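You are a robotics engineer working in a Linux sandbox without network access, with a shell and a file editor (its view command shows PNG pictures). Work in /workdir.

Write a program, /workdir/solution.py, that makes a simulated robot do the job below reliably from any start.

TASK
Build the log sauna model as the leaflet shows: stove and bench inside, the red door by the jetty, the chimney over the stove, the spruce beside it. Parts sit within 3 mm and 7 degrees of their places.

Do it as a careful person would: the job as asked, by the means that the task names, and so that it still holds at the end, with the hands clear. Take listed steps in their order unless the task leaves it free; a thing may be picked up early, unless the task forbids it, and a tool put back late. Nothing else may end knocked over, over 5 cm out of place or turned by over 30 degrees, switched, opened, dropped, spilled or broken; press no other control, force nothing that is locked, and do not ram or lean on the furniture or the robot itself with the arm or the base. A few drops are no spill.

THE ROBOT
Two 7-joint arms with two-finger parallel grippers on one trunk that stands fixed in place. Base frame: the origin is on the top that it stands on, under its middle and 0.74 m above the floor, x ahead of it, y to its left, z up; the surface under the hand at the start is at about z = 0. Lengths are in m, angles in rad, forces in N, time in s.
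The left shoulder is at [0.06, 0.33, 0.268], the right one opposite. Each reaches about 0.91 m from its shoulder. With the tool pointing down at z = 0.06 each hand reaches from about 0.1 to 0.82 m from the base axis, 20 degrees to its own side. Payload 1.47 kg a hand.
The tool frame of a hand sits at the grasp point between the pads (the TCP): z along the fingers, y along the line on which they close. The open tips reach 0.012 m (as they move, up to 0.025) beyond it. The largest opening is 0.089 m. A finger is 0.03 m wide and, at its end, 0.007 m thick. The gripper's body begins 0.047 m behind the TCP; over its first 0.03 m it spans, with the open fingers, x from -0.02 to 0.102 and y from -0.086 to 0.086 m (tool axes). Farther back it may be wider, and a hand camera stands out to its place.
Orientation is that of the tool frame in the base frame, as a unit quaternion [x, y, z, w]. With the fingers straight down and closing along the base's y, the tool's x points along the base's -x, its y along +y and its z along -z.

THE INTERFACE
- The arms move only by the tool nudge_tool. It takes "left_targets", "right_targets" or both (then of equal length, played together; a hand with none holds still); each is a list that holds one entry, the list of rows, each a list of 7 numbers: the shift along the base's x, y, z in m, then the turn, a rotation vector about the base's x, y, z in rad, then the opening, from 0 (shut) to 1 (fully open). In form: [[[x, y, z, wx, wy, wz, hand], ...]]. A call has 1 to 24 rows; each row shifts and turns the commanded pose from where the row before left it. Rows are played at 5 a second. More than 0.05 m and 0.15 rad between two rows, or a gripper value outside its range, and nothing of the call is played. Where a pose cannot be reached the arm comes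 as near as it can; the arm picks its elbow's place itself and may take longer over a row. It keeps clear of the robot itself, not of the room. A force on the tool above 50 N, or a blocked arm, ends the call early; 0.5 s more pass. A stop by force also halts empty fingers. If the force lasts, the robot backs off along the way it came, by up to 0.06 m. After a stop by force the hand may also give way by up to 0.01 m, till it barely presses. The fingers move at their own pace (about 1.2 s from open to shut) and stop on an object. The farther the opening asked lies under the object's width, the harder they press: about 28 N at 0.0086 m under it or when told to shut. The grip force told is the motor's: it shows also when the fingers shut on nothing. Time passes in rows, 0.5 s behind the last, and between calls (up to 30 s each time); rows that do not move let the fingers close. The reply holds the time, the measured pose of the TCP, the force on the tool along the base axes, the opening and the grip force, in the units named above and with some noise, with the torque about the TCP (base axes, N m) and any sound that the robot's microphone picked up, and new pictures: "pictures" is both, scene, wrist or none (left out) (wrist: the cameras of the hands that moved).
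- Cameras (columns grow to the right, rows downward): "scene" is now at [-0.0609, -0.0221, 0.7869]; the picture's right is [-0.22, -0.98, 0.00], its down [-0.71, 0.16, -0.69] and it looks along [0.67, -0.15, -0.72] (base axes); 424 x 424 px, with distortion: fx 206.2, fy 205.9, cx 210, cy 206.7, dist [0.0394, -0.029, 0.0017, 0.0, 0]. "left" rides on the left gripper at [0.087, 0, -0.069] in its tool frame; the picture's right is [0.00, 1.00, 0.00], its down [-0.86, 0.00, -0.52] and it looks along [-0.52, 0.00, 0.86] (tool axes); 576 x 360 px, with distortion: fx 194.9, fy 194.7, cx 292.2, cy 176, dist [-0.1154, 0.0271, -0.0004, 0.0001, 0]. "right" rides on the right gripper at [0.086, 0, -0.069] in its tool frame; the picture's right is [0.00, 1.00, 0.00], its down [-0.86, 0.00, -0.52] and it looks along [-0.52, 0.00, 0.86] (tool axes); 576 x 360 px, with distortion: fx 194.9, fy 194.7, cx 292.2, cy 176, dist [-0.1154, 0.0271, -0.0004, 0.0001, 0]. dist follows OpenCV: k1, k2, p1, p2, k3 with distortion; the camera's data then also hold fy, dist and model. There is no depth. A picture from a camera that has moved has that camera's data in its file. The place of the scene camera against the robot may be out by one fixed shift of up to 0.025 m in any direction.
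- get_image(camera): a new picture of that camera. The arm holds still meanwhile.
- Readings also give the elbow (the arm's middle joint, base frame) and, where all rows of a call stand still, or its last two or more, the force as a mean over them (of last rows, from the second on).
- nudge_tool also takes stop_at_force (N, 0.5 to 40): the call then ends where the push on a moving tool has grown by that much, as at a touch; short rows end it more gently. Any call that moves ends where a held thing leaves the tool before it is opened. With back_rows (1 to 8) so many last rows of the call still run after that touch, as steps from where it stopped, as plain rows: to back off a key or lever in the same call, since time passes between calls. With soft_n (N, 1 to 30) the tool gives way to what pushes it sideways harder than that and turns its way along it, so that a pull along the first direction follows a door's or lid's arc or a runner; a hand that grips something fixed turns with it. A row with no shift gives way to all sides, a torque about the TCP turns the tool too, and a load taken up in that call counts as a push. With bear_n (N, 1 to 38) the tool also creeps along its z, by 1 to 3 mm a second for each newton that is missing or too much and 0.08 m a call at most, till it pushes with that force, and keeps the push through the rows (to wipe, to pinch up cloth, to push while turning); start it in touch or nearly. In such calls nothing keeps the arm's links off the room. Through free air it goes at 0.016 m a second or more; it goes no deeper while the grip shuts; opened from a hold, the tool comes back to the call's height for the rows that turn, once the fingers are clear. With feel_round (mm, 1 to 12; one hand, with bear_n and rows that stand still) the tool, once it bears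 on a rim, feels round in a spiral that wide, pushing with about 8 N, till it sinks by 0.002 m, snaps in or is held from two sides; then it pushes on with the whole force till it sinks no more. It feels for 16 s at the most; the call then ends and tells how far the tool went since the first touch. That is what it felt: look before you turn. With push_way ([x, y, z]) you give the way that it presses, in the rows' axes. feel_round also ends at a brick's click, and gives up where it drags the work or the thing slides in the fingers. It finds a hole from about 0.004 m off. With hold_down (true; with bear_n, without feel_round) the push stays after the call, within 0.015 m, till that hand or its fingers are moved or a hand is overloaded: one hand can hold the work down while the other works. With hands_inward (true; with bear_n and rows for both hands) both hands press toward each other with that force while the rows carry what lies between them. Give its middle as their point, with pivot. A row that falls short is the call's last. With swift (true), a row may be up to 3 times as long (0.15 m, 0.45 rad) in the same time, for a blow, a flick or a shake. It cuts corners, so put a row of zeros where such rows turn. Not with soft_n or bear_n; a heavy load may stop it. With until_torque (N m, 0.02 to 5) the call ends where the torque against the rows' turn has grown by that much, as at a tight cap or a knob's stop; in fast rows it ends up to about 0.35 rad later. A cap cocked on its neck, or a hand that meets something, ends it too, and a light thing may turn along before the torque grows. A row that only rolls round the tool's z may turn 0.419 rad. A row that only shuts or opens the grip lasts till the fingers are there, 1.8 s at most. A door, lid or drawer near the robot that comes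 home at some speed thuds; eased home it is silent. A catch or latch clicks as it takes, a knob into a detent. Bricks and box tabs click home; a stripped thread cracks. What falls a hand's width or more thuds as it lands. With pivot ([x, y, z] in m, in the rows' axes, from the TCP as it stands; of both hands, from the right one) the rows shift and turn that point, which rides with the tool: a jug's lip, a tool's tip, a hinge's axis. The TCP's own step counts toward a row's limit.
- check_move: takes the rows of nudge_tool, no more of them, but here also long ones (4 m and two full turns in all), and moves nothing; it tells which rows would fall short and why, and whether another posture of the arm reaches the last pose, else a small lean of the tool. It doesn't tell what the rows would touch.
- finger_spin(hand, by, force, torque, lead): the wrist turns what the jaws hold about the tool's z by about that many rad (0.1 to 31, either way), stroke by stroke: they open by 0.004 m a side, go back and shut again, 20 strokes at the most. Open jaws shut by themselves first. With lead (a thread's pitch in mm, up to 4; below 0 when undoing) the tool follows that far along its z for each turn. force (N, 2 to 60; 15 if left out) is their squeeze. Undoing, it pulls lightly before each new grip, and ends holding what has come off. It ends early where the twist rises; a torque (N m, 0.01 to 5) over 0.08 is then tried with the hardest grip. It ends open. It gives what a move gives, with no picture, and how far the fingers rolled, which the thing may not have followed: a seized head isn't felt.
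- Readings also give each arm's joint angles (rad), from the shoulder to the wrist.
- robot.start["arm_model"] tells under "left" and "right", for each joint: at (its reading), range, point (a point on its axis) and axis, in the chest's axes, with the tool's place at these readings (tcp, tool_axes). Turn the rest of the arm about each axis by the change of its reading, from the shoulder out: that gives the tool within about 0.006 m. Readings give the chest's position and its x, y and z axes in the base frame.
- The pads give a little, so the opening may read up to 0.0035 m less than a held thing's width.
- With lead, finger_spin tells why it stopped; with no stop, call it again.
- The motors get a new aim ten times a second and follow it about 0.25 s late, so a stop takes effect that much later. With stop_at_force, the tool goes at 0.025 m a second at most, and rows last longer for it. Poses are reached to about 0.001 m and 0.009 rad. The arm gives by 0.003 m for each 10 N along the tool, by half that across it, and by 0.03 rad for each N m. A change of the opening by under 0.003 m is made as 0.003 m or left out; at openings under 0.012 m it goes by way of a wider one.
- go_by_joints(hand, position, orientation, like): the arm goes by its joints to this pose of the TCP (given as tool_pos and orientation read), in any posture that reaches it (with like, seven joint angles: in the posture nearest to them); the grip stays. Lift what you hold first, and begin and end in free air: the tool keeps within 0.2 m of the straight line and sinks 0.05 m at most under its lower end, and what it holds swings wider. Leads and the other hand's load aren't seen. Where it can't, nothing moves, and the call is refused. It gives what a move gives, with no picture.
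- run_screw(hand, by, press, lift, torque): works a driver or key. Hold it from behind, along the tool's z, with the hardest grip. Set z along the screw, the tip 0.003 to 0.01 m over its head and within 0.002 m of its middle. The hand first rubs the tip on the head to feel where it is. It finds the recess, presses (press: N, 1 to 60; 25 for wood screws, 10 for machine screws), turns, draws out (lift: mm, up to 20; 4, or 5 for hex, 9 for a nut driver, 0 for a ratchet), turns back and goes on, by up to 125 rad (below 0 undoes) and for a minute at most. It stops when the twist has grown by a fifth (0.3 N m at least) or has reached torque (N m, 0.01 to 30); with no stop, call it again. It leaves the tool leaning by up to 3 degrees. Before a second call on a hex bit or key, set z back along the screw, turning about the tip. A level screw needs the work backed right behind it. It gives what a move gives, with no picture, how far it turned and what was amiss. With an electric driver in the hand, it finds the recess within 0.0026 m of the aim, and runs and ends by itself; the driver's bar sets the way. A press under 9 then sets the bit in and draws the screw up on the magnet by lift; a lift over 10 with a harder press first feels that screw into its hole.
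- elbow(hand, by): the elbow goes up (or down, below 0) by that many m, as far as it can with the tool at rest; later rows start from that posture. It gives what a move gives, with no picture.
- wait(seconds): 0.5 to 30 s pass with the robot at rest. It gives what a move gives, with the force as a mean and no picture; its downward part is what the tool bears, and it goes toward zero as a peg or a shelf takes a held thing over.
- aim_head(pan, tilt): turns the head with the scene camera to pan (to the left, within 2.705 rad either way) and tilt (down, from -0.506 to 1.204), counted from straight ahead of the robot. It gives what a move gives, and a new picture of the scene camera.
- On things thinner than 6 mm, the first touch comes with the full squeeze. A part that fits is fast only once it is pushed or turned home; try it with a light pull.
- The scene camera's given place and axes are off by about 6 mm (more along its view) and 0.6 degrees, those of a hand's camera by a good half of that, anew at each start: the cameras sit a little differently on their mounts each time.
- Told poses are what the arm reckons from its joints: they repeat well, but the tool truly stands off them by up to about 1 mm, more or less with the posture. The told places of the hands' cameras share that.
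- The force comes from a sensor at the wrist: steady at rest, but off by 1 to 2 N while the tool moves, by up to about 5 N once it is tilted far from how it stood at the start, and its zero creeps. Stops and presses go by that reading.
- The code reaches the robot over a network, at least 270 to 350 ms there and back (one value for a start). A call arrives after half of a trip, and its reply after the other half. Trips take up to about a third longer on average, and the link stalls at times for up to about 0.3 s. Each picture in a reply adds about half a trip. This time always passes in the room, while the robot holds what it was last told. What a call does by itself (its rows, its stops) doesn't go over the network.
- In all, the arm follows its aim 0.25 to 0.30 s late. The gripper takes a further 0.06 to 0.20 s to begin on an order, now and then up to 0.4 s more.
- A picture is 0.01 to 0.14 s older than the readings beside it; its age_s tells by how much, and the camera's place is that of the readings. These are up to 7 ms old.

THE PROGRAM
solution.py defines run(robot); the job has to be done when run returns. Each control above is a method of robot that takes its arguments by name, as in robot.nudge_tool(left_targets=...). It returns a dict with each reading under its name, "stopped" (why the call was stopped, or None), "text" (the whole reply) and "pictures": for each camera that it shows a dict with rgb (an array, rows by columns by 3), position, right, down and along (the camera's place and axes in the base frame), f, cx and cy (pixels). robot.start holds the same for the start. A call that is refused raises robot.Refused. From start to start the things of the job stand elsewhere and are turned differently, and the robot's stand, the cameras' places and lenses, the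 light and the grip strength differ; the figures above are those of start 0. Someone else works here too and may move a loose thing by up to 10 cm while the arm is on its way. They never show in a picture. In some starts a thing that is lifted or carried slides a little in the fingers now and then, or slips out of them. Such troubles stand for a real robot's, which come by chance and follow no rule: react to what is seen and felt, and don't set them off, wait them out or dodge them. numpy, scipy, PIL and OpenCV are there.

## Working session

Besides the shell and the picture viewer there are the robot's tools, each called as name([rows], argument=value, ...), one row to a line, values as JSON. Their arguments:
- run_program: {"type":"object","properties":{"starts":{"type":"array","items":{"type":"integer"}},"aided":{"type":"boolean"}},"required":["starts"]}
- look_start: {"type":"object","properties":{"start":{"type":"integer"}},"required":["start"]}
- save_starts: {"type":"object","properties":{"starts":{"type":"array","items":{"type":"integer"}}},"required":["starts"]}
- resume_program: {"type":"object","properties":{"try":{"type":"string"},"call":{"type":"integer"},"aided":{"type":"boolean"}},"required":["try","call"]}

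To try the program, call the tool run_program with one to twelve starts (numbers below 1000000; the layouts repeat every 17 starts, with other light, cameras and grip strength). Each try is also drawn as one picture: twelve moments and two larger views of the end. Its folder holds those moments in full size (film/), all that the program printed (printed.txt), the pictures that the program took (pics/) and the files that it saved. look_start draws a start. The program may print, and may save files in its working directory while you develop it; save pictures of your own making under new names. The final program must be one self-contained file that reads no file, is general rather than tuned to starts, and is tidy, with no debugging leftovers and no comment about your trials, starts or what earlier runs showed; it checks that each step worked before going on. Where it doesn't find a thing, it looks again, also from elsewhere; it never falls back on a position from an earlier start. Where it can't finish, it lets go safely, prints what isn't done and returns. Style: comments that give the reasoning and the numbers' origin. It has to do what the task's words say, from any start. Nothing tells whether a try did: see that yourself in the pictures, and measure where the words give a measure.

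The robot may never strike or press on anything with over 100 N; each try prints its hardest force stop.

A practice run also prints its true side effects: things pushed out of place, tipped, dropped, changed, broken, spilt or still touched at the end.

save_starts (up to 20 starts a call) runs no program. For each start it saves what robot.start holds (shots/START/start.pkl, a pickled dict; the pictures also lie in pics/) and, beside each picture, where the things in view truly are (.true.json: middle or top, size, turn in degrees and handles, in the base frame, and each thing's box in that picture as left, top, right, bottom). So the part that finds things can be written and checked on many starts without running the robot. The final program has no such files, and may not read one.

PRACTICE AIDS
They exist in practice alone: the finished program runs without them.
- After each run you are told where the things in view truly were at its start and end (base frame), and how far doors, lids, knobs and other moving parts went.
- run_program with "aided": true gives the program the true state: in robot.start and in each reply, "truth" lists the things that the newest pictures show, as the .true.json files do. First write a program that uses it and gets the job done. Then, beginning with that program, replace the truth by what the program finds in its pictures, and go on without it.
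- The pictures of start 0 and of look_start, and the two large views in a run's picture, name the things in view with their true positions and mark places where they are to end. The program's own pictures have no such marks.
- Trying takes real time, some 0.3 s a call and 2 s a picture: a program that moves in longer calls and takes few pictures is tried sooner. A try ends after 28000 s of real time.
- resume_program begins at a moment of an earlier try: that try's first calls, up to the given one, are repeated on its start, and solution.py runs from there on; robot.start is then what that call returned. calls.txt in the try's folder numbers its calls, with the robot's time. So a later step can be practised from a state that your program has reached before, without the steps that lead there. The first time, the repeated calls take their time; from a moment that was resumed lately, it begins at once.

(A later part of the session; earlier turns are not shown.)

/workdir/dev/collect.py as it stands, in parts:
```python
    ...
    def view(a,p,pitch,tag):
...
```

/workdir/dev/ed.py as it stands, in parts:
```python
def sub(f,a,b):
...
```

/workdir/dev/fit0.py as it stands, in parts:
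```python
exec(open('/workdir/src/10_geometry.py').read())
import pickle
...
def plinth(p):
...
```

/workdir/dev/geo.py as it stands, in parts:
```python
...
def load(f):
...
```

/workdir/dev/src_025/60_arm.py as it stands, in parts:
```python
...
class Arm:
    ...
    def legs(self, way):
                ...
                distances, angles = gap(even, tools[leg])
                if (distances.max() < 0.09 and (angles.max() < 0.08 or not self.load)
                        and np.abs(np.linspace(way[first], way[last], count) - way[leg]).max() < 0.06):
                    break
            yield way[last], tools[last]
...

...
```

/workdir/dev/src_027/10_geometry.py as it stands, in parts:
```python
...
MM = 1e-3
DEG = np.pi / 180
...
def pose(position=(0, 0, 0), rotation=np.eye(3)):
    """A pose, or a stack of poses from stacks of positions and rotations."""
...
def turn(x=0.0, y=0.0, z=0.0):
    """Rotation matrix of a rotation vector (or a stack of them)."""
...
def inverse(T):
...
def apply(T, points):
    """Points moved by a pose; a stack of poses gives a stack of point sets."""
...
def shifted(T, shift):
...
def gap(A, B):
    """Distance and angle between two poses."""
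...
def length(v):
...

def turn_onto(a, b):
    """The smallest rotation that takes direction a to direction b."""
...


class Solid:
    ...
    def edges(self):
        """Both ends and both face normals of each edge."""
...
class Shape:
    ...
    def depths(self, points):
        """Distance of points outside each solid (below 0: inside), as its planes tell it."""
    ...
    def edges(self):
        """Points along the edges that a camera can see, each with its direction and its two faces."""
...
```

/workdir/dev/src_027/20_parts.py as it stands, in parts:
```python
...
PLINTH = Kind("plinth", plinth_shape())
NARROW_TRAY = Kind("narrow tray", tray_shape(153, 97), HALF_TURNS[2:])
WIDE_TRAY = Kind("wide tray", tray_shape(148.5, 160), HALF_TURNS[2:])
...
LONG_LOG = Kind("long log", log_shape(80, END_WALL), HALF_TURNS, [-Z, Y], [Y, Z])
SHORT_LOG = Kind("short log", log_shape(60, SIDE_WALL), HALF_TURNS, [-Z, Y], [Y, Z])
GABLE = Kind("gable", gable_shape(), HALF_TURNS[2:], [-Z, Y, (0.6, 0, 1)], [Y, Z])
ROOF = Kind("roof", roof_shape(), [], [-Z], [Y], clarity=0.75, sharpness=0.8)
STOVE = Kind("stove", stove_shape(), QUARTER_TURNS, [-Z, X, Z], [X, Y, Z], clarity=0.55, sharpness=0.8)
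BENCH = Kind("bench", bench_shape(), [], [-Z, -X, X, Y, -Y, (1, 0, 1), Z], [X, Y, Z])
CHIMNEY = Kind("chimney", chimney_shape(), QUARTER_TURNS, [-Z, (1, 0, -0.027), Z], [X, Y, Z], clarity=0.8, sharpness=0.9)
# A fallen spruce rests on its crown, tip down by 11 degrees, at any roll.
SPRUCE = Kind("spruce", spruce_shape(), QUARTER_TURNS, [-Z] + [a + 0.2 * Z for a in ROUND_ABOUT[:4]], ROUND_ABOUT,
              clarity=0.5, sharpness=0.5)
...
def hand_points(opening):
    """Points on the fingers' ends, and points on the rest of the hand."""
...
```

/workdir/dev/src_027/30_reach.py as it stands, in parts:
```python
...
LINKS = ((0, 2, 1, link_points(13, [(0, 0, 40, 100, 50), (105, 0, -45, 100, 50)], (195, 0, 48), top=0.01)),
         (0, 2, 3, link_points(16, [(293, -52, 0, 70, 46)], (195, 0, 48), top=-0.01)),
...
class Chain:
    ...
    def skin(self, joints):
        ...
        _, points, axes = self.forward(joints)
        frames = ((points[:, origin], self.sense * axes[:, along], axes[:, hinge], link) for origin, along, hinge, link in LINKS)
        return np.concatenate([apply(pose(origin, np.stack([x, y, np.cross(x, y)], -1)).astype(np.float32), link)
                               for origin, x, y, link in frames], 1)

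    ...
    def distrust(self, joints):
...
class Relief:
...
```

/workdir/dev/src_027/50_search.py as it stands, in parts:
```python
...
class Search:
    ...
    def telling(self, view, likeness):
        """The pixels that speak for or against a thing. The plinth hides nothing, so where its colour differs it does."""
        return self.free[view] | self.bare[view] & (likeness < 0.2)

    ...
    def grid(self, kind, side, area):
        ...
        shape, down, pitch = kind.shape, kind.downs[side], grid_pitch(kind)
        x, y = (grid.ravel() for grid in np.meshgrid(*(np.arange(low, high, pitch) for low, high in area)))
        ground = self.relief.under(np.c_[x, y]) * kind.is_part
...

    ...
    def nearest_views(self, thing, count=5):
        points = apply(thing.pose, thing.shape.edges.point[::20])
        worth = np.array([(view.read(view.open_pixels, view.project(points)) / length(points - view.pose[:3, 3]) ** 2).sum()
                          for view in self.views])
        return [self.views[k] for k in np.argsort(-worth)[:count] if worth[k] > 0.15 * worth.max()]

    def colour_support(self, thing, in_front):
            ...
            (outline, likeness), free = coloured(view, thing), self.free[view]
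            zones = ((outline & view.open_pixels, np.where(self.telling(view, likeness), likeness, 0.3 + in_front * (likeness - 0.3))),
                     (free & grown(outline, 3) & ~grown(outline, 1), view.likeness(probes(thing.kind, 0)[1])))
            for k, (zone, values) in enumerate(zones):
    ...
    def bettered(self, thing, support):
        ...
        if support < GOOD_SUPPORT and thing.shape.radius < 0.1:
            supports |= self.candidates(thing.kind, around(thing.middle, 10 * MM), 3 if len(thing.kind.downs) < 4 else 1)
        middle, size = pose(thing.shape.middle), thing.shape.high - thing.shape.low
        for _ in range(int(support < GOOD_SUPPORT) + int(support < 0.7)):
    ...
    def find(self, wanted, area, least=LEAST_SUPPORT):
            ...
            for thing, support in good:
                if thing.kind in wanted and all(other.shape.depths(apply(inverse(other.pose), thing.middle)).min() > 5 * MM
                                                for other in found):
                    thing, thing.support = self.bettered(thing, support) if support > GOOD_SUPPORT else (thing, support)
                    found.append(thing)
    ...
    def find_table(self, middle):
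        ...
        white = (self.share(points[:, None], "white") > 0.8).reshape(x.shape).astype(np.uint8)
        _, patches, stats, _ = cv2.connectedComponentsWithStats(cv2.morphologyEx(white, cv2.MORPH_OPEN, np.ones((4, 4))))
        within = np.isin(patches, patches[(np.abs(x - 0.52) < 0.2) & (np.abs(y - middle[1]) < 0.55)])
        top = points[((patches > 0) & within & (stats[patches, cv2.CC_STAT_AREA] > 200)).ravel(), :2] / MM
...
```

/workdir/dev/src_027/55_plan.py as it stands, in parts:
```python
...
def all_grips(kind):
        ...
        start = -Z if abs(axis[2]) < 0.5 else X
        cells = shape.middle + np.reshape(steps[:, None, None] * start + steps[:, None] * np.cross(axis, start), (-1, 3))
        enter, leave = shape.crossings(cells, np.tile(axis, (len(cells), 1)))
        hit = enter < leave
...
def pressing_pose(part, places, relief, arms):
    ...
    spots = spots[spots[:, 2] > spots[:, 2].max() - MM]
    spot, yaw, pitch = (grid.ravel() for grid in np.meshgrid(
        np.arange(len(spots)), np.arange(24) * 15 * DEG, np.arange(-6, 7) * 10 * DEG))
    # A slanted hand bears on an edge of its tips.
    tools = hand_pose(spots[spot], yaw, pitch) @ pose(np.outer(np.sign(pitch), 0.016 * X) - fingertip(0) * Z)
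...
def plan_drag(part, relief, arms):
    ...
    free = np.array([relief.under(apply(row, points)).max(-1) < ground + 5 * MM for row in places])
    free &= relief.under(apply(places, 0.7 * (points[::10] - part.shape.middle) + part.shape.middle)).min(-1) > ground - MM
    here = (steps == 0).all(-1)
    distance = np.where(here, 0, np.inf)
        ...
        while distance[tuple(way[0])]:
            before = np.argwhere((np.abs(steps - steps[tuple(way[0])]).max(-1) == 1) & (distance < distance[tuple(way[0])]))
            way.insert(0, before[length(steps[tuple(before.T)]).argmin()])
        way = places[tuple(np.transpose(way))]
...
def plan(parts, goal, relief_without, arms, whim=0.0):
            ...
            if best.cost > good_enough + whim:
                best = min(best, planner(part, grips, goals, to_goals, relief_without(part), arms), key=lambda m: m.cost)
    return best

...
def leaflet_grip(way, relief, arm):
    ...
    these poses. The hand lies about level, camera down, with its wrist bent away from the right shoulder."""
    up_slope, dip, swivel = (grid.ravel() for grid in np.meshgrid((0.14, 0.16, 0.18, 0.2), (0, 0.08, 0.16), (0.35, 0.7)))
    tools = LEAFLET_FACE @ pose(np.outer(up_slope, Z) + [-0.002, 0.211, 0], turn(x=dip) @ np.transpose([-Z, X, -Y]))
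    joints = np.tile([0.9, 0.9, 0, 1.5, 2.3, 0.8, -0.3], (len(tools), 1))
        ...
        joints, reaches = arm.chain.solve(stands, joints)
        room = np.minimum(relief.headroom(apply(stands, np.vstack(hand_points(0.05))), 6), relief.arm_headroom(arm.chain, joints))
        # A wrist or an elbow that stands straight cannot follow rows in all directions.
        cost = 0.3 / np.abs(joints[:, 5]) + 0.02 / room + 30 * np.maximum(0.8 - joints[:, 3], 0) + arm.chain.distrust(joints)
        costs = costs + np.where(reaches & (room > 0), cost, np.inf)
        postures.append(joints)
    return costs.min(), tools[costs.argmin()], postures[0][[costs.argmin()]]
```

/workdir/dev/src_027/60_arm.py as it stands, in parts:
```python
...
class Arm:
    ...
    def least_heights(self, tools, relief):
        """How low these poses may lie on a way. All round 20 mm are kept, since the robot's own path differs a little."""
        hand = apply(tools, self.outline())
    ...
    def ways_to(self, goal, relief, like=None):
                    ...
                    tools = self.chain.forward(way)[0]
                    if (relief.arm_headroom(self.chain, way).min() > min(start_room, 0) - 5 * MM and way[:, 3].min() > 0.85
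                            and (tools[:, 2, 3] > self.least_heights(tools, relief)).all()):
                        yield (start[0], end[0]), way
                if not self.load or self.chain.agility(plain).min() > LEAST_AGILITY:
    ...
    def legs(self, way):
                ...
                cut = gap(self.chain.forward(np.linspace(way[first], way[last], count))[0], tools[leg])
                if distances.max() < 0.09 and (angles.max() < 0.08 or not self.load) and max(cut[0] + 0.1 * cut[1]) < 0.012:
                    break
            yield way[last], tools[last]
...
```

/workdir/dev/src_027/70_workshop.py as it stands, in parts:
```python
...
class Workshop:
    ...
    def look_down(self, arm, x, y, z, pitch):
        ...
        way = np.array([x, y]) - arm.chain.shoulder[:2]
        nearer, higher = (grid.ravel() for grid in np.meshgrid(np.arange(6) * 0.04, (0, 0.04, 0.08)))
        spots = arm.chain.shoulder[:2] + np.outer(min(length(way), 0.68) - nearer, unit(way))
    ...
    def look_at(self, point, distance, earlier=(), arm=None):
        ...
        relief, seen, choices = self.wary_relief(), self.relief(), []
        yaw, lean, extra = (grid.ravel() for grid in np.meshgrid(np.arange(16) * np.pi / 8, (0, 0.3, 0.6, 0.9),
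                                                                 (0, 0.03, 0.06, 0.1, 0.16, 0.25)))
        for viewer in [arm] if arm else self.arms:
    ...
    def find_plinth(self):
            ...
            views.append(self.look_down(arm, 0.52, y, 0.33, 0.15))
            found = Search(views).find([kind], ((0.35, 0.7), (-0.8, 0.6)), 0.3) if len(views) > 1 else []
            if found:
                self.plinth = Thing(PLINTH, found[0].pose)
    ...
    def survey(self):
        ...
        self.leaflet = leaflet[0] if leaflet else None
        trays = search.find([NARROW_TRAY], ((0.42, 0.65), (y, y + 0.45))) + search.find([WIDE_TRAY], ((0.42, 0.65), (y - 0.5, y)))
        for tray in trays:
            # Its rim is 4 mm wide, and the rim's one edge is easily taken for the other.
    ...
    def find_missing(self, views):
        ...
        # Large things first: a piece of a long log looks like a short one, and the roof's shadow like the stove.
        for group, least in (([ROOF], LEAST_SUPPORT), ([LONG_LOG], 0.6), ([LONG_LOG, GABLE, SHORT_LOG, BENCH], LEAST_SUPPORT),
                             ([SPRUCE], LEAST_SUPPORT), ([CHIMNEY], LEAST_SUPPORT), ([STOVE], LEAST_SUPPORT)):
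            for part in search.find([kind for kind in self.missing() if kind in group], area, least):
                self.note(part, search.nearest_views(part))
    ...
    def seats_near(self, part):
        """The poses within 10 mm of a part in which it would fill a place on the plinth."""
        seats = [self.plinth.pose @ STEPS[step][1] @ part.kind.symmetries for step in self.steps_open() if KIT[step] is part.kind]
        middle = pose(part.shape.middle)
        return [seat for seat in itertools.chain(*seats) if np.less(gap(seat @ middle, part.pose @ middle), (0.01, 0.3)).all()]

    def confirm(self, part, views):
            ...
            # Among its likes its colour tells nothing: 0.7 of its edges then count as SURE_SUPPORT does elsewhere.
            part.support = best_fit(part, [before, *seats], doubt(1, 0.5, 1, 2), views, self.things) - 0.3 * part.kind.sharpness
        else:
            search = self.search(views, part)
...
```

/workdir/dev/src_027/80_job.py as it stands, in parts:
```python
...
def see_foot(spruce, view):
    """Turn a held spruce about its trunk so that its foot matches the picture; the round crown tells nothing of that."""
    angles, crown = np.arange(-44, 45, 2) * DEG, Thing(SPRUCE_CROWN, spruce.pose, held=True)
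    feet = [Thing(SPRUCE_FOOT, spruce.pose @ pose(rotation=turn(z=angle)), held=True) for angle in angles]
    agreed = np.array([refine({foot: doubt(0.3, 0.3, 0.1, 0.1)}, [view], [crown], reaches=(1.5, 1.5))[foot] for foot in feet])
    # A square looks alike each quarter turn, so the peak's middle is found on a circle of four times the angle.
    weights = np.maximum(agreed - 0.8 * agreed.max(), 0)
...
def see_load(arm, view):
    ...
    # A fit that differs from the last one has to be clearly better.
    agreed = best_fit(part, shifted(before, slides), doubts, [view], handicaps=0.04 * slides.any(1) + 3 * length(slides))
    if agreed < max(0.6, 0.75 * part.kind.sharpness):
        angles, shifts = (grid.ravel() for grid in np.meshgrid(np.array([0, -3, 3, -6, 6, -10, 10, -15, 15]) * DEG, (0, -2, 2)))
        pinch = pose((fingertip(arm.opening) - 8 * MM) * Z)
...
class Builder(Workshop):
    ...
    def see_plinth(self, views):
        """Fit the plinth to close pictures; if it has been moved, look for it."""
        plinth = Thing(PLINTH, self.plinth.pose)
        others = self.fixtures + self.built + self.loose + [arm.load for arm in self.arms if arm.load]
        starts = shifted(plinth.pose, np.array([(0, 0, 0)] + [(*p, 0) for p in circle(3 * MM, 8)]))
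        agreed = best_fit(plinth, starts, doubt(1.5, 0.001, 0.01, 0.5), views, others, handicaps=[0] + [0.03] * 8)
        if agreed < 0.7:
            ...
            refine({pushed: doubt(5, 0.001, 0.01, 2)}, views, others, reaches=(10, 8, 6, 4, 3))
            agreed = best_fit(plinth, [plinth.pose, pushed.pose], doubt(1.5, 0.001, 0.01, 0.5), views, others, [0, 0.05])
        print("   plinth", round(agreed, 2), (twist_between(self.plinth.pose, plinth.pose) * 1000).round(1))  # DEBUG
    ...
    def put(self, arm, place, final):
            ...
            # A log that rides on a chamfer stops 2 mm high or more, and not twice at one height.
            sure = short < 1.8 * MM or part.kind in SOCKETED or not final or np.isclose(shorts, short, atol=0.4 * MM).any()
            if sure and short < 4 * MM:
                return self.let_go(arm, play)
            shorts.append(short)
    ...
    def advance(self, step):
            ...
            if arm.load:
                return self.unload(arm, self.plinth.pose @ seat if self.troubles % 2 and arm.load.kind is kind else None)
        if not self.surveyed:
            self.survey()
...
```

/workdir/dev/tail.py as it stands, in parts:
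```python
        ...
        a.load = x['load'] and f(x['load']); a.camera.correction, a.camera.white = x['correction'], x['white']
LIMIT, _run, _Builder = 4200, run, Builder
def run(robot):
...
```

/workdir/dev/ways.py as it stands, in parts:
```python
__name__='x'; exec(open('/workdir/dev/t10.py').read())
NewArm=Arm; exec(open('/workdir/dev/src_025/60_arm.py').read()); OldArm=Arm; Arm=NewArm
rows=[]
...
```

```bash
cd /workdir && cat > src/00_head.py <<'EOF'
"""Builds the log sauna model in the leaflet's order.

Every part is known as a few convex solids. The hand cameras are calibrated on the plinth; the parts are then
found by their colours and placed exactly by their edges. For each step a planner picks an arm and a grip, with
stops on the table, a handover or a drag if the part lies awkwardly, and with the leaflet slid aside if it stands
in the arm's way. The part is looked at before it is gripped, in the fingers, and after it has been let go, and
it is lowered till it touches. A step counts as done only when its part is seen in its place. Whatever goes
wrong raises Trouble, upon which the robot looks again and plans anew from what it sees.
"""

EOF
cat > /tmp/e.py <<'EOF'
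exec(open('/workdir/dev/ed.py').read())
sub('70_workshop.py','''            found = Search(views).find([kind], ((0.35, 0.7), (-0.8, 0.6)), 0.3) if len(views) > 1 else []
''','''            # A fallen part may cover much of the cabin, so in the end less will do.
            least = LEAST_SUPPORT if self.built and len(views) == 5 else 0.3
            found = Search(views).find([kind], ((0.35, 0.7), (-0.8, 0.6)), least) if len(views) > 1 else []
''')
sub('20_parts.py','''[-Z, (1, 0, -0.027), Z], [X, Y, Z], clarity=0.8, sharpness=0.9)''','''[-Z, (1, 0, -0.027), Z], [X, Y, Z],
               clarity=0.8, sharpness=0.9)''')
sub('30_reach.py','''axes[:, hinge], link) for origin, along, hinge, link in LINKS)''','''axes[:, hinge], link)
                  for origin, along, hinge, link in LINKS)''')
sub('50_search.py','''"""The pixels that speak for or against a thing. The plinth hides nothing, so where its colour differs it does."""''',
'''"""The pixels that speak for or against a thing. The plinth hides nothing, so where it shows
        in another colour, that speaks against the thing."""''')
sub('50_search.py','''        worth = np.array([(view.read(view.open_pixels, view.project(points)) / length(points - view.pose[:3, 3]) ** 2).sum()
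''','''        worth = np.array([view.read(view.open_pixels, view.project(points)) @ length(points - view.pose[:3, 3]) ** -2
''')
sub('50_search.py','''            zones = ((outline & view.open_pixels, np.where(self.telling(view, likeness), likeness, 0.3 + in_front * (likeness - 0.3))),
''','''            filled = np.where(self.telling(view, likeness), likeness, 0.3 + in_front * (likeness - 0.3))
            zones = ((outline & view.open_pixels, filled),
''')
sub('50_search.py','''            supports |= self.candidates(thing.kind, around(thing.middle, 10 * MM), 3 if len(thing.kind.downs) < 4 else 1)
''','''            tries = 3 if len(thing.kind.downs) < 4 else 1
            supports |= self.candidates(thing.kind, around(thing.middle, 10 * MM), tries)
''')
sub('50_search.py','''                if thing.kind in wanted and all(other.shape.depths(apply(inverse(other.pose), thing.middle)).min() > 5 * MM
                                                for other in found):
''','''                apart = [other.shape.depths(apply(inverse(other.pose), thing.middle)).min() for other in found]
                if thing.kind in wanted and min(apart, default=1) > 5 * MM:
''')
sub('50_search.py','''        _, patches, stats, _ = cv2.connectedComponentsWithStats(cv2.morphologyEx(white, cv2.MORPH_OPEN, np.ones((4, 4))))
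''','''        white = cv2.morphologyEx(white, cv2.MORPH_OPEN, np.ones((4, 4)))
        _, patches, stats, _ = cv2.connectedComponentsWithStats(white)
''')
sub('55_plan.py','''        cells = shape.middle + np.reshape(steps[:, None, None] * start + steps[:, None] * np.cross(axis, start), (-1, 3))
''','''        cells = shape.middle + (steps[:, None, None] * start + steps[:, None] * np.cross(axis, start)).reshape(-1, 3)
''')
sub('55_plan.py','''    free &= relief.under(apply(places, 0.7 * (points[::10] - part.shape.middle) + part.shape.middle)).min(-1) > ground - MM
''','''    inner = 0.7 * (points[::10] - part.shape.middle) + part.shape.middle
    free &= relief.under(apply(places, inner)).min(-1) > ground - MM
''')
sub('55_plan.py','''            before = np.argwhere((np.abs(steps - steps[tuple(way[0])]).max(-1) == 1) & (distance < distance[tuple(way[0])]))
''','''            cell = tuple(way[0])
            before = np.argwhere((np.abs(steps - steps[cell]).max(-1) == 1) & (distance < distance[cell]))
''')
sub('55_plan.py','''                best = min(best, planner(part, grips, goals, to_goals, relief_without(part), arms), key=lambda m: m.cost)
''','''                move = planner(part, grips, goals, to_goals, relief_without(part), arms)
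                best = move if move.cost < best.cost else best
''')
sub('55_plan.py','''    up_slope, dip, swivel = (grid.ravel() for grid in np.meshgrid((0.14, 0.16, 0.18, 0.2), (0, 0.08, 0.16), (0.35, 0.7)))
''','''    up_slope, dip, swivel = combinations((0.14, 0.16, 0.18, 0.2), (0, 0.08, 0.16), (0.35, 0.7))
''')
sub('55_plan.py','''        room = np.minimum(relief.headroom(apply(stands, np.vstack(hand_points(0.05))), 6), relief.arm_headroom(arm.chain, joints))
''','''        hand = apply(stands, np.vstack(hand_points(0.05)))
        room = np.minimum(relief.headroom(hand, 6), relief.arm_headroom(arm.chain, joints))
''')
sub('55_plan.py','''        cost = 0.3 / np.abs(joints[:, 5]) + 0.02 / room + 30 * np.maximum(0.8 - joints[:, 3], 0) + arm.chain.distrust(joints)
        costs = costs + np.where(reaches & (room > 0), cost, np.inf)
''','''        cost = 0.3 / np.abs(joints[:, 5]) + 0.02 / room + 30 * np.maximum(0.8 - joints[:, 3], 0)
        costs = costs + np.where(reaches & (room > 0), cost + arm.chain.distrust(joints), np.inf)
''')
sub('55_plan.py','''    spot, yaw, pitch = (grid.ravel() for grid in np.meshgrid(
        np.arange(len(spots)), np.arange(24) * 15 * DEG, np.arange(-6, 7) * 10 * DEG))
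''','''    spot, yaw, pitch = combinations(np.arange(len(spots)), np.arange(24) * 15 * DEG, np.arange(-6, 7) * 10 * DEG)
''')
sub('10_geometry.py','''def turn_onto(a, b):''','''def combinations(*values):
    """Each value with each, as one flat array for each argument."""
    return [grid.ravel() for grid in np.meshgrid(*values)]


def turn_onto(a, b):''')
sub('50_search.py','''(grid.ravel() for grid in np.meshgrid(*(np.arange(low, high, pitch) for low, high in area)))''','''combinations(*(np.arange(low, high, pitch) for low, high in area))''')
sub('70_workshop.py','''(grid.ravel() for grid in np.meshgrid(np.arange(6) * 0.04, (0, 0.04, 0.08)))''','''combinations(np.arange(6) * 0.04, (0, 0.04, 0.08))''')
sub('70_workshop.py','''(grid.ravel() for grid in np.meshgrid(np.arange(16) * np.pi / 8, (0, 0.3, 0.6, 0.9),
                                                                 (0, 0.03, 0.06, 0.1, 0.16, 0.25)))''','''combinations(np.arange(16) * np.pi / 8, (0, 0.3, 0.6, 0.9), (0, 0.03, 0.06, 0.1, 0.16, 0.25))''')
sub('80_job.py','''(grid.ravel() for grid in np.meshgrid(np.array([0, -3, 3, -6, 6, -10, 10, -15, 15]) * DEG, (0, -2, 2)))''','''combinations(np.array([0, -3, 3, -6, 6, -10, 10, -15, 15]) * DEG, (0, -2, 2))''')
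sub('60_arm.py','''"""How low these poses may lie on a way. All round 20 mm are kept, since the robot's own path differs a little."""''','''"""How low these poses may lie on a way. 20 mm are kept all round: the robot's own path differs a little."""''')
sub('60_arm.py','''                    if (relief.arm_headroom(self.chain, way).min() > min(start_room, 0) - 5 * MM and way[:, 3].min() > 0.85
                            and (tools[:, 2, 3] > self.least_heights(tools, relief)).all()):
''','''                    if (relief.arm_headroom(self.chain, way).min() > min(start_room, 0) - 5 * MM
                            and way[:, 3].min() > 0.85 and (tools[:, 2, 3] > self.least_heights(tools, relief)).all()):
''')
sub('60_arm.py','''                if distances.max() < 0.09 and (angles.max() < 0.08 or not self.load) and max(cut[0] + 0.1 * cut[1]) < 0.012:
''','''                if (distances.max() < 0.09 and (angles.max() < 0.08 or not self.load)
                        and max(cut[0] + 0.1 * cut[1]) < 0.012):
''')
sub('70_workshop.py','''        trays = search.find([NARROW_TRAY], ((0.42, 0.65), (y, y + 0.45))) + search.find([WIDE_TRAY], ((0.42, 0.65), (y - 0.5, y)))
''','''        trays = (search.find([NARROW_TRAY], ((0.42, 0.65), (y, y + 0.45)))
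                 + search.find([WIDE_TRAY], ((0.42, 0.65), (y - 0.5, y))))
''')
sub('70_workshop.py','''        for group, least in (([ROOF], LEAST_SUPPORT), ([LONG_LOG], 0.6), ([LONG_LOG, GABLE, SHORT_LOG, BENCH], LEAST_SUPPORT),
                             ([SPRUCE], LEAST_SUPPORT), ([CHIMNEY], LEAST_SUPPORT), ([STOVE], LEAST_SUPPORT)):
''','''        # For the same reason, a long log is taken ahead of the short ones only if it fits well.
        for group in ([ROOF], [LONG_LOG], [LONG_LOG, GABLE, SHORT_LOG, BENCH], [SPRUCE], [CHIMNEY], [STOVE]):
            least = 0.6 if group == [LONG_LOG] else LEAST_SUPPORT
''')
sub('70_workshop.py','''        seats = [self.plinth.pose @ STEPS[step][1] @ part.kind.symmetries for step in self.steps_open() if KIT[step] is part.kind]
        middle = pose(part.shape.middle)
        return [seat for seat in itertools.chain(*seats) if np.less(gap(seat @ middle, part.pose @ middle), (0.01, 0.3)).all()]
''','''        seats = [seat for step in self.steps_open() if KIT[step] is part.kind
                 for seat in self.plinth.pose @ STEPS[step][1] @ part.kind.symmetries]
        middle = pose(part.shape.middle)
        return [seat for seat in seats if np.less(gap(seat @ middle, part.pose @ middle), (0.01, 0.3)).all()]
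''')
sub('70_workshop.py','''            part.support = best_fit(part, [before, *seats], doubt(1, 0.5, 1, 2), views, self.things) - 0.3 * part.kind.sharpness
''','''            agreed = best_fit(part, [before, *seats], doubt(1, 0.5, 1, 2), views, self.things)
            part.support = agreed - 0.3 * part.kind.sharpness
''')
sub('80_job.py','''"""Turn a held spruce about its trunk so that its foot matches the picture; the round crown tells nothing of that."""''','''"""Turn a held spruce about its trunk till its foot matches the picture; the round crown tells nothing of that."""''')
sub('80_job.py','''    agreed = np.array([refine({foot: doubt(0.3, 0.3, 0.1, 0.1)}, [view], [crown], reaches=(1.5, 1.5))[foot] for foot in feet])
''','''    doubts = doubt(0.3, 0.3, 0.1, 0.1)
    agreed = np.array([refine({foot: doubts}, [view], [crown], reaches=(1.5, 1.5))[foot] for foot in feet])
''')
sub('80_job.py','''    agreed = best_fit(part, shifted(before, slides), doubts, [view], handicaps=0.04 * slides.any(1) + 3 * length(slides))
''','''    handicaps = 0.04 * slides.any(1) + 3 * length(slides)
    agreed = best_fit(part, shifted(before, slides), doubts, [view], handicaps=handicaps)
''')
sub('80_job.py','''        plinth = Thing(PLINTH, self.plinth.pose)
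        others =''','''        plinth, doubts = Thing(PLINTH, self.plinth.pose), doubt(1.5, 0.001, 0.01, 0.5)
        others =''')
sub('80_job.py','''best_fit(plinth, starts, doubt(1.5, 0.001, 0.01, 0.5), views,''','''best_fit(plinth, starts, doubts, views,''')
sub('80_job.py','''pushed.pose], doubt(1.5, 0.001, 0.01, 0.5), views, others, [0, 0.05])''','''pushed.pose], doubts, views, others, handicaps=[0, 0.05])''')
sub('80_job.py','''            sure = short < 1.8 * MM or part.kind in SOCKETED or not final or np.isclose(shorts, short, atol=0.4 * MM).any()
            if sure and short < 4 * MM:
''','''            repeated = np.isclose(shorts, short, atol=0.4 * MM).any()
            if short < (4 * MM if repeated or part.kind in SOCKETED or not final else 1.8 * MM):
''')
sub('80_job.py','''                return self.unload(arm, self.plinth.pose @ seat if self.troubles % 2 and arm.load.kind is kind else None)
''','''                # After a trouble, going on with the part and setting it down for a new grip are tried in turn.
                goes_on = self.troubles % 2 and arm.load.kind is kind
                return self.unload(arm, self.plinth.pose @ seat if goes_on else None)
''')
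EOF
python /tmp/e.py && cat > mk.sh <<'EOF'
#!/bin/bash
# mk.sh [extra files]: concatenate the sources (and dev tails) into solution.py; without a tail the DEBUG lines are dropped
cd /workdir
if [ $# -gt 0 ]; then cat src/*.py "$@" > solution.py; else cat src/*.py | grep -v '# DEBUG' | sed -e :a -e '/^\n*$/{$d;N;ba' -e '}' > solution.py; fi
python3 -m py_compile solution.py && wc -l solution.py
EOF
./mk.sh && awk 'length>120 {print FNR": "$0}' solution.py; grep -n "DEBUG\|print(" solution.py; python -m pyflakes solution.py 2>&1 | head; python - <<'EOF'
import ast,re,collections
s=open('/workdir/solution.py').read(); t=ast.parse(s)
names=[n.name for n in ast.walk(t) if isinstance(n,(ast.FunctionDef,ast.ClassDef))]
names+=[x.id for n in t.body if isinstance(n,ast.Assign) for tg in n.targets for x in ast.walk(tg) if isinstance(x,ast.Name)]
for n in names:
    if len(re.findall(r'\b'+n+r'\b',s))<2: print('unused',n)
EOF
```

```text
2528 solution.py
2502:                print(f"Trying again, since {trouble}.")
2521:                print(f"Trying again, since {trouble}.")
2528:    print("Not in place: " + ", ".join(KIT[step].name for step in undone) if undone else "The sauna is built.")
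python3.13: No module named pyflakes
unused __getitem__
```

```bash
cd /workdir && sed -i 's/LIMIT, _run, _Builder = 4200/LIMIT, _run, _Builder = 4800/' dev/tail.py && ./mk.sh dev/tail.py && export OMP_NUM_THREADS=1 && python dev/resurvey.py 021_start34 2>&1 | cut -c1-300
```

```text
2627 solution.py
021_start34 15 missing [] bad [('spruce [368, 255, 11] yaw 6 tilt 101', np.float64(0.56), 9000), ('chimney [390, 19, 30] yaw 87 tilt 0', np.float64(0.71), 9000)] logs [0.52, 0.58, 0.61] 67
```

run_program(starts=[60,61,62,64,65,68], aided=true)

```text
start 60: the program ran to its end; ended at 1738 s after 762 calls; force stops 0; side effects: none; picture: runs/028_start60/film.png
truly, at the start (base frame, m): sauna plinth middle [0.579, -0.156, 0.015], turned 27.0 degrees; model stove middle [0.613, -0.591, 0.027], turned -52.0 degrees; model sauna bench middle [0.658, -0.52, 0.025], turned 58.0 degrees; door log middle [0.67, 0.085, 0.019], turned 90.0 degrees; long log middle [0.626, 0.085, 0.019], turned 90.0 degrees; short log middle [0.71, -0.379, 0.007], turned -92.0 degrees; short log middle [0.607, -0.376, 0.019], turned 90.0 degrees; door log middle [0.582, 0.085, 0.019], turned 90.0 degrees; long log middle [0.538, 0.085, 0.019], turned 90.0 degrees; short log middle [0.561, -0.376, 0.019], turned 90.0 degrees; short log middle [0.515, -0.376, 0.019], turned 90.0 degrees; door log middle [0.494, 0.085, 0.019], turned 90.0 degrees; long log middle [0.45, 0.085, 0.019], turned 90.0 degrees; model gable middle [0.469, -0.376, 0.03], turned 90.0 degrees; model gable middle [0.423, -0.376, 0.03], turned 90.0 degrees; model roof middle [0.457, -0.57, 0.039], turned 66.0 degrees
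truly, at the end (base frame, m): sauna plinth middle [0.579, -0.156, 0.015], turned 27.0 degrees; door log middle [0.571, -0.188, 0.071], turned 26.0 degrees; long log middle [0.533, -0.112, 0.051], turned 27.0 degrees; short log middle [0.608, -0.122, 0.061], turned 117.0 degrees; short log middle [0.497, -0.178, 0.061], turned 117.0 degrees; door log middle [0.571, -0.187, 0.051], turned 27.0 degrees; long log middle [0.533, -0.113, 0.071], turned 26.0 degrees; short log middle [0.496, -0.177, 0.041], turned 117.0 degrees; short log middle [0.607, -0.122, 0.041], turned 117.0 degrees; door log middle [0.571, -0.187, 0.031], turned 26.0 degrees; long log middle [0.533, -0.112, 0.031], turned -154.0 degrees; model gable middle [0.496, -0.178, 0.092], turned 117.0 degrees; model roof middle [0.552, -0.151, 0.101], turned 26.0 degrees; model chimney middle [0.584, -0.135, 0.14], turned 28.0 degrees; junior t-shirt middle [0.31, 0.561, 0.039], its own corners (two of the hem, then the upper outer ends) [[0.315, 0.642, 0.006], [0.333, 0.566, 0.005], [0.212, 0.545, 0.005], [0.383, 0.622, 0.007]], the middle of its top edge [0.257, 0.469, 0.006], 17% lying open; shirt tub middle [0.3, 0.57, 0.045], turned 180.0 degrees
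DROP 0 stove [ 46. -22.   0.] 129
Trying again, since the stove has slipped out of the fingers.
DROP 4 short log [ 11. -42.   0.] 130
Trying again, since the short log has slipped out of the fingers.
DROP 8 short log [-12.  46.   0.] 118
Trying again, since the short log has slipped out of the fingers.
DROP 12 gable [ 5. -9.  0.] 148
Trying again, since the gable has slipped out of the fingers.
Trying again, since the chimney does not go down into its place.
The sauna is built.
end: built 17 2035s cpu 302s rss 574

start 61: the program ran to its end; ended at 1238 s after 566 calls; force stops 0; side effects: none; picture: runs/028_start61/film.png
truly, at the start (base frame, m): sauna plinth middle [0.575, -0.485, 0.015], turned -172.0 degrees; model stove middle [0.703, -0.903, 0.011], turned 29.0 degrees; model sauna bench middle [0.666, -0.847, 0.025], turned 2.0 degrees; door log middle [0.67, -0.215, 0.019], turned 90.0 degrees; long log middle [0.626, -0.215, 0.019], turned 90.0 degrees; short log middle [0.68, -0.676, 0.019], turned 124.0 degrees; short log middle [0.607, -0.676, 0.019], turned 90.0 degrees; door log middle [0.582, -0.215, 0.019], turned 90.0 degrees; long log middle [0.538, -0.215, 0.019], turned 90.0 degrees; short log middle [0.561, -0.676, 0.019], turned 90.0 degrees; short log middle [0.515, -0.676, 0.019], turned 90.0 degrees; door log middle [0.494, -0.215, 0.019], turned 90.0 degrees; long log middle [0.45, -0.215, 0.019], turned 90.0 degrees; model gable middle [0.469, -0.676, 0.03], turned 90.0 degrees; model gable middle [0.395, -0.622, 0.03], turned 91.0 degrees; model roof middle [0.492, -0.896, 0.039], turned -122.0 degrees
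truly, at the end (base frame, m): sauna plinth middle [0.575, -0.485, 0.015], turned -172.0 degrees; model stove middle [0.565, -0.504, 0.031], turned -172.0 degrees; model sauna bench middle [0.632, -0.496, 0.029], turned -172.0 degrees; door log middle [0.595, -0.458, 0.071], turned -172.0 degrees; long log middle [0.605, -0.542, 0.031], turned -172.0 degrees; short log middle [0.661, -0.492, 0.061], turned -82.0 degrees; short log middle [0.539, -0.508, 0.061], turned -82.0 degrees; door log middle [0.593, -0.458, 0.031], turned -173.0 degrees; long log middle [0.606, -0.541, 0.071], turned -172.0 degrees; short log middle [0.538, -0.508, 0.041], turned 98.0 degrees; short log middle [0.661, -0.492, 0.041], turned 98.0 degrees; door log middle [0.594, -0.459, 0.051], turned -172.0 degrees; long log middle [0.606, -0.542, 0.051], turned -172.0 degrees; model gable middle [0.662, -0.491, 0.092], turned 97.0 degrees; model gable middle [0.538, -0.507, 0.092], turned 97.0 degrees; model roof middle [0.599, -0.499, 0.101], turned -173.0 degrees
The sauna is built.
end: built 17 1438s cpu 180s rss 479

start 62: the program ran to its end; ended at 1994 s after 841 calls; force stops 0; side effects: none; picture: runs/028_start62/film.png
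truly, at the start (base frame, m): sauna plinth middle [0.594, -0.145, 0.015], turned 172.0 degrees; model stove middle [0.673, -0.565, 0.027], turned -24.0 degrees; model sauna bench middle [0.666, -0.476, 0.025], turned -148.0 degrees; door log middle [0.73, 0.078, 0.01], turned 103.0 degrees; long log middle [0.626, 0.085, 0.019], turned 90.0 degrees; short log middle [0.653, -0.376, 0.019], turned 90.0 degrees; short log middle [0.607, -0.376, 0.019], turned 90.0 degrees; door log middle [0.582, 0.085, 0.019], turned 90.0 degrees; long log middle [0.538, 0.085, 0.019], turned 90.0 degrees; short log middle [0.561, -0.376, 0.019], turned 90.0 degrees; short log middle [0.515, -0.376, 0.019], turned 90.0 degrees; door log middle [0.494, 0.085, 0.019], turned 90.0 degrees; long log middle [0.45, 0.085, 0.019], turned 90.0 degrees; model gable middle [0.469, -0.376, 0.03], turned 90.0 degrees; model gable middle [0.419, -0.401, 0.03], turned -70.0 degrees; model roof middle [0.502, -0.613, 0.039], turned -109.0 degrees
truly, at the end (base frame, m): sauna plinth middle [0.594, -0.145, 0.015], turned 172.0 degrees; short log middle [0.552, -0.159, 0.061], turned -98.0 degrees; short log middle [0.675, -0.175, 0.041], turned 82.0 degrees; long log middle [0.608, -0.208, 0.031], turned 172.0 degrees; short log middle [0.552, -0.158, 0.041], turned -98.0 degrees; short log middle [0.675, -0.176, 0.061], turned -98.0 degrees; long log middle [0.608, -0.208, 0.051], turned 172.0 degrees; model gable middle [0.551, -0.157, 0.092], turned 82.0 degrees; model roof middle [0.612, -0.166, 0.101], turned 172.0 degrees; model chimney middle [0.578, -0.161, 0.14], turned -98.0 degrees; model spruce middle [0.499, -0.163, 0.047], turned 172.0 degrees; junior t-shirt middle [0.31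, 0.561, 0.039], its own corners (two of the hem, then the upper outer ends) [[0.315, 0.642, 0.006], [0.333, 0.566, 0.005], [0.212, 0.545, 0.005], [0.383, 0.622, 0.007]], the middle of its top edge [0.257, 0.469, 0.006], 17% lying open; shirt tub middle [0.3, 0.57, 0.045], turned 180.0 degrees
Trying again, since the fingers did not get hold of the long log.
DROP 3 long log [ 18. -23.   0.] 123
Trying again, since the long log has slipped out of the fingers.
DROP 7 long log [-17.  30.   0.] 118
Trying again, since the long log has slipped out of the fingers.
DROP 11 long log [32. 45.  0.] 134
Trying again, since the long log has slipped out of the fingers.
Trying again, since there is no clear way for the arm.
DROP 16 spruce [44.  2.  0.] 225
Trying again, since the spruce has slipped out of the fingers.
Trying again, since there is no room for the hand as it holds the spruce now.
The sauna is built.
end: built 17 2326s cpu 419s rss 431

start 64: the program ran to its end; ended at 1617 s after 511 calls; force stops 0; side effects: none; picture: runs/028_start64/film.png
truly, at the start (base frame, m): sauna plinth middle [0.515, -0.149, 0.015], turned 93.0 degrees; model stove middle [0.671, -0.574, 0.027], turned 20.0 degrees; model sauna bench middle [0.66, -0.473, 0.025], turned -61.0 degrees; door log middle [0.67, 0.085, 0.019], turned 90.0 degrees; long log middle [0.626, 0.085, 0.019], turned 90.0 degrees; short log middle [0.668, -0.325, 0.019], turned -112.0 degrees; short log middle [0.607, -0.376, 0.019], turned 90.0 degrees; door log middle [0.582, 0.085, 0.019], turned 90.0 degrees; long log middle [0.538, 0.085, 0.019], turned 90.0 degrees; short log middle [0.561, -0.376, 0.019], turned 90.0 degrees; short log middle [0.515, -0.376, 0.019], turned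 90.0 degrees; door log middle [0.494, 0.085, 0.019], turned 90.0 degrees; long log middle [0.45, 0.085, 0.019], turned 90.0 degrees; model gable middle [0.469, -0.376, 0.03], turned 90.0 degrees; model gable middle [0.423, -0.376, 0.03], turned 90.0 degrees; model roof middle [0.495, -0.621, 0.039], turned -140.0 degrees
truly, at the end (base frame, m): sauna plinth middle [0.515, -0.149, 0.015], turned 93.0 degrees; model stove middle [0.497, -0.137, 0.031], turned 91.0 degrees; model sauna bench middle [0.5, -0.206, 0.029], turned 93.0 degrees; door log middle [0.527, -0.141, 0.055], turned -84.0 degrees; long log middle [0.457, -0.174, 0.031], turned -87.0 degrees; short log middle [0.502, -0.234, 0.041], turned -177.0 degrees; short log middle [0.496, -0.11, 0.041], turned 3.0 degrees; door log middle [0.552, 0.059, 0.019], turned 90.0 degrees; long log middle [0.537, 0.085, 0.019], turned 90.0 degrees; short log middle [0.561, -0.376, 0.019], turned 90.0 degrees; short log middle [0.515, -0.376, 0.019], turned 90.0 degrees; door log middle [0.541, -0.17, 0.031], turned 93.0 degrees; long log middle [0.45, 0.085, 0.019], turned 90.0 degrees; model gable middle [0.469, -0.376, 0.03], turned 90.0 degrees; model gable middle [0.423, -0.376, 0.03], turned 90.0 degrees; model roof middle [0.495, -0.621, 0.039], turned -140.0 degrees
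Trying again, since the door log has slipped out of the fingers.
DROP 6 door log [ 4. 37.  0.] 125
Trying again, since the door log has slipped out of the fingers.
Not in place: door log, long log, short log, short log, door log, long log, gable, gable, roof, chimney, spruce
end: built 6 2056s cpu 618s rss 556

start 65: the program ran to its end; ended at 2043 s after 869 calls; force stops 0; side effects: none; picture: runs/028_start65/film.png
truly, at the start (base frame, m): sauna plinth middle [0.56, -0.459, 0.015], turned 92.0 degrees; model stove middle [0.595, -0.857, 0.027], turned -79.0 degrees; model sauna bench middle [0.681, -0.835, 0.025], turned 18.0 degrees; door log middle [0.67, -0.215, 0.019], turned 90.0 degrees; long log middle [0.626, -0.215, 0.019], turned 90.0 degrees; short log middle [0.653, -0.676, 0.019], turned 90.0 degrees; short log middle [0.607, -0.676, 0.019], turned 90.0 degrees; door log middle [0.582, -0.215, 0.019], turned 90.0 degrees; long log middle [0.538, -0.215, 0.019], turned 90.0 degrees; short log middle [0.561, -0.676, 0.019], turned 90.0 degrees; short log middle [0.515, -0.676, 0.019], turned 90.0 degrees; door log middle [0.494, -0.215, 0.019], turned 90.0 degrees; long log middle [0.45, -0.215, 0.019], turned 90.0 degrees; model gable middle [0.469, -0.676, 0.03], turned 90.0 degrees; model gable middle [0.421, -0.704, 0.03], turned -101.0 degrees; model roof middle [0.491, -0.876, 0.039], turned 92.0 degrees
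truly, at the end (base frame, m): sauna plinth middle [0.56, -0.459, 0.015], turned 92.0 degrees; model sauna bench middle [0.544, -0.515, 0.029], turned 92.0 degrees; door log middle [0.585, -0.48, 0.071], turned 92.0 degrees; long log middle [0.501, -0.483, 0.031], turned -88.0 degrees; short log middle [0.541, -0.42, 0.061], turned -178.0 degrees; short log middle [0.546, -0.543, 0.061], turned -178.0 degrees; door log middle [0.585, -0.479, 0.031], turned 92.0 degrees; long log middle [0.501, -0.483, 0.051], turned 92.0 degrees; short log middle [0.541, -0.419, 0.041], turned 2.0 degrees; short log middle [0.545, -0.543, 0.041], turned -178.0 degrees; door log middle [0.585, -0.48, 0.051], turned 92.0 degrees; long log middle [0.501, -0.483, 0.071], turned 92.0 degrees; model gable middle [0.546, -0.544, 0.092], turned 2.0 degrees; model gable middle [0.541, -0.419, 0.092], turned -177.0 degrees; model roof middle [0.543, -0.481, 0.101], turned 92.0 degrees; model chimney middle [0.542, -0.447, 0.14], turned -88.0 degrees
Trying again, since the stove did not show where it had been seen.
DROP 2 door log [ 47. -36.   0.] 124
Trying again, since the door log has slipped out of the fingers.
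DROP 6 door log [-26. -28.   0.] 118
Trying again, since the door log has slipped out of the fingers.
Trying again, since the short log has slipped out of the fingers.
Trying again, since the fingers did not get hold of the door log.
DROP 10 door log [ 1. 39.  0.] 125
Trying again, since the door log has slipped out of the fingers.
Trying again, since seen closely, the door log needs another plan.
Trying again, since no door log is to be seen.
Trying again, since no door log is to be seen.
DROP 15 chimney [ -3. -20.   0.] 215
Trying again, since the chimney has slipped out of the fingers.
Trying again, since the chimney did not show where it had been seen.
The sauna is built.
end: built 17 2337s cpu 421s rss 709

start 68: the program ran to its end; ended at 1687 s after 740 calls; force stops 0; side effects: none; picture: runs/028_start68/film.png
truly, at the start (base frame, m): sauna plinth middle [0.486, -0.16, 0.015], turned 87.0 degrees; model stove middle [0.671, -0.539, 0.027], turned -178.0 degrees; model sauna bench middle [0.621, -0.489, 0.025], turned 103.0 degrees; door log middle [0.67, 0.085, 0.019], turned 90.0 degrees; long log middle [0.626, 0.085, 0.019], turned 90.0 degrees; short log middle [0.648, -0.331, 0.019], turned -83.0 degrees; short log middle [0.601, -0.376, 0.019], turned 91.0 degrees; door log middle [0.582, 0.085, 0.019], turned 90.0 degrees; long log middle [0.538, 0.085, 0.019], turned 90.0 degrees; short log middle [0.555, -0.377, 0.019], turned 91.0 degrees; short log middle [0.509, -0.378, 0.019], turned 91.0 degrees; door log middle [0.494, 0.085, 0.019], turned 90.0 degrees; long log middle [0.45, 0.085, 0.019], turned 90.0 degrees; model gable middle [0.463, -0.379, 0.03], turned 91.0 degrees; model gable middle [0.417, -0.38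, 0.03], turned 91.0 degrees; model roof middle [0.39, -0.57, 0.035], turned 88.0 degrees
truly, at the end (base frame, m): sauna plinth middle [0.486, -0.16, 0.015], turned 87.0 degrees; door log middle [0.509, -0.183, 0.051], turned -93.0 degrees; long log middle [0.425, -0.178, 0.031], turned -93.0 degrees; short log middle [0.464, -0.243, 0.061], turned -3.0 degrees; door log middle [0.509, -0.183, 0.031], turned -93.0 degrees; long log middle [0.425, -0.179, 0.051], turned 87.0 degrees; short log middle [0.464, -0.243, 0.041], turned 177.0 degrees; door log middle [0.509, -0.182, 0.071], turned 87.0 degrees; long log middle [0.425, -0.178, 0.071], turned 87.0 degrees; model gable middle [0.464, -0.242, 0.092], turned -3.0 degrees; model roof middle [0.468, -0.181, 0.101], turned 87.0 degrees; model chimney middle [0.469, -0.146, 0.14], turned 87.0 degrees; model spruce middle [0.462, -0.067, 0.047], turned 177.0 degrees; junior t-shirt middle [0.31, 0.561, 0.039], its own corners (two of the hem, then the upper outer ends) [[0.315, 0.642, 0.006], [0.333, 0.566, 0.005], [0.212, 0.545, 0.005], [0.383, 0.622, 0.007]], the middle of its top edge [0.257, 0.469, 0.006], 17% lying open; shirt tub middle [0.3, 0.57, 0.045], turned 180.0 degrees
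DROP 2 door log [11. 18.  0.] 123
Trying again, since the door log has slipped out of the fingers.
DROP 6 door log [23. 24.  0.] 119
Trying again, since the door log has slipped out of the fingers.
Trying again, since the long log did not show where it had been seen.
DROP 10 door log [-39. -20.   0.] 125
Trying again, since the door log has slipped out of the fingers.
DROP 15 chimney [-29.  46.   0.] 214
Trying again, since the chimney has slipped out of the fingers.
Trying again, since the chimney does not go down into its place.
The sauna is built.
end: built 17 1912s cpu 276s rss 453
```

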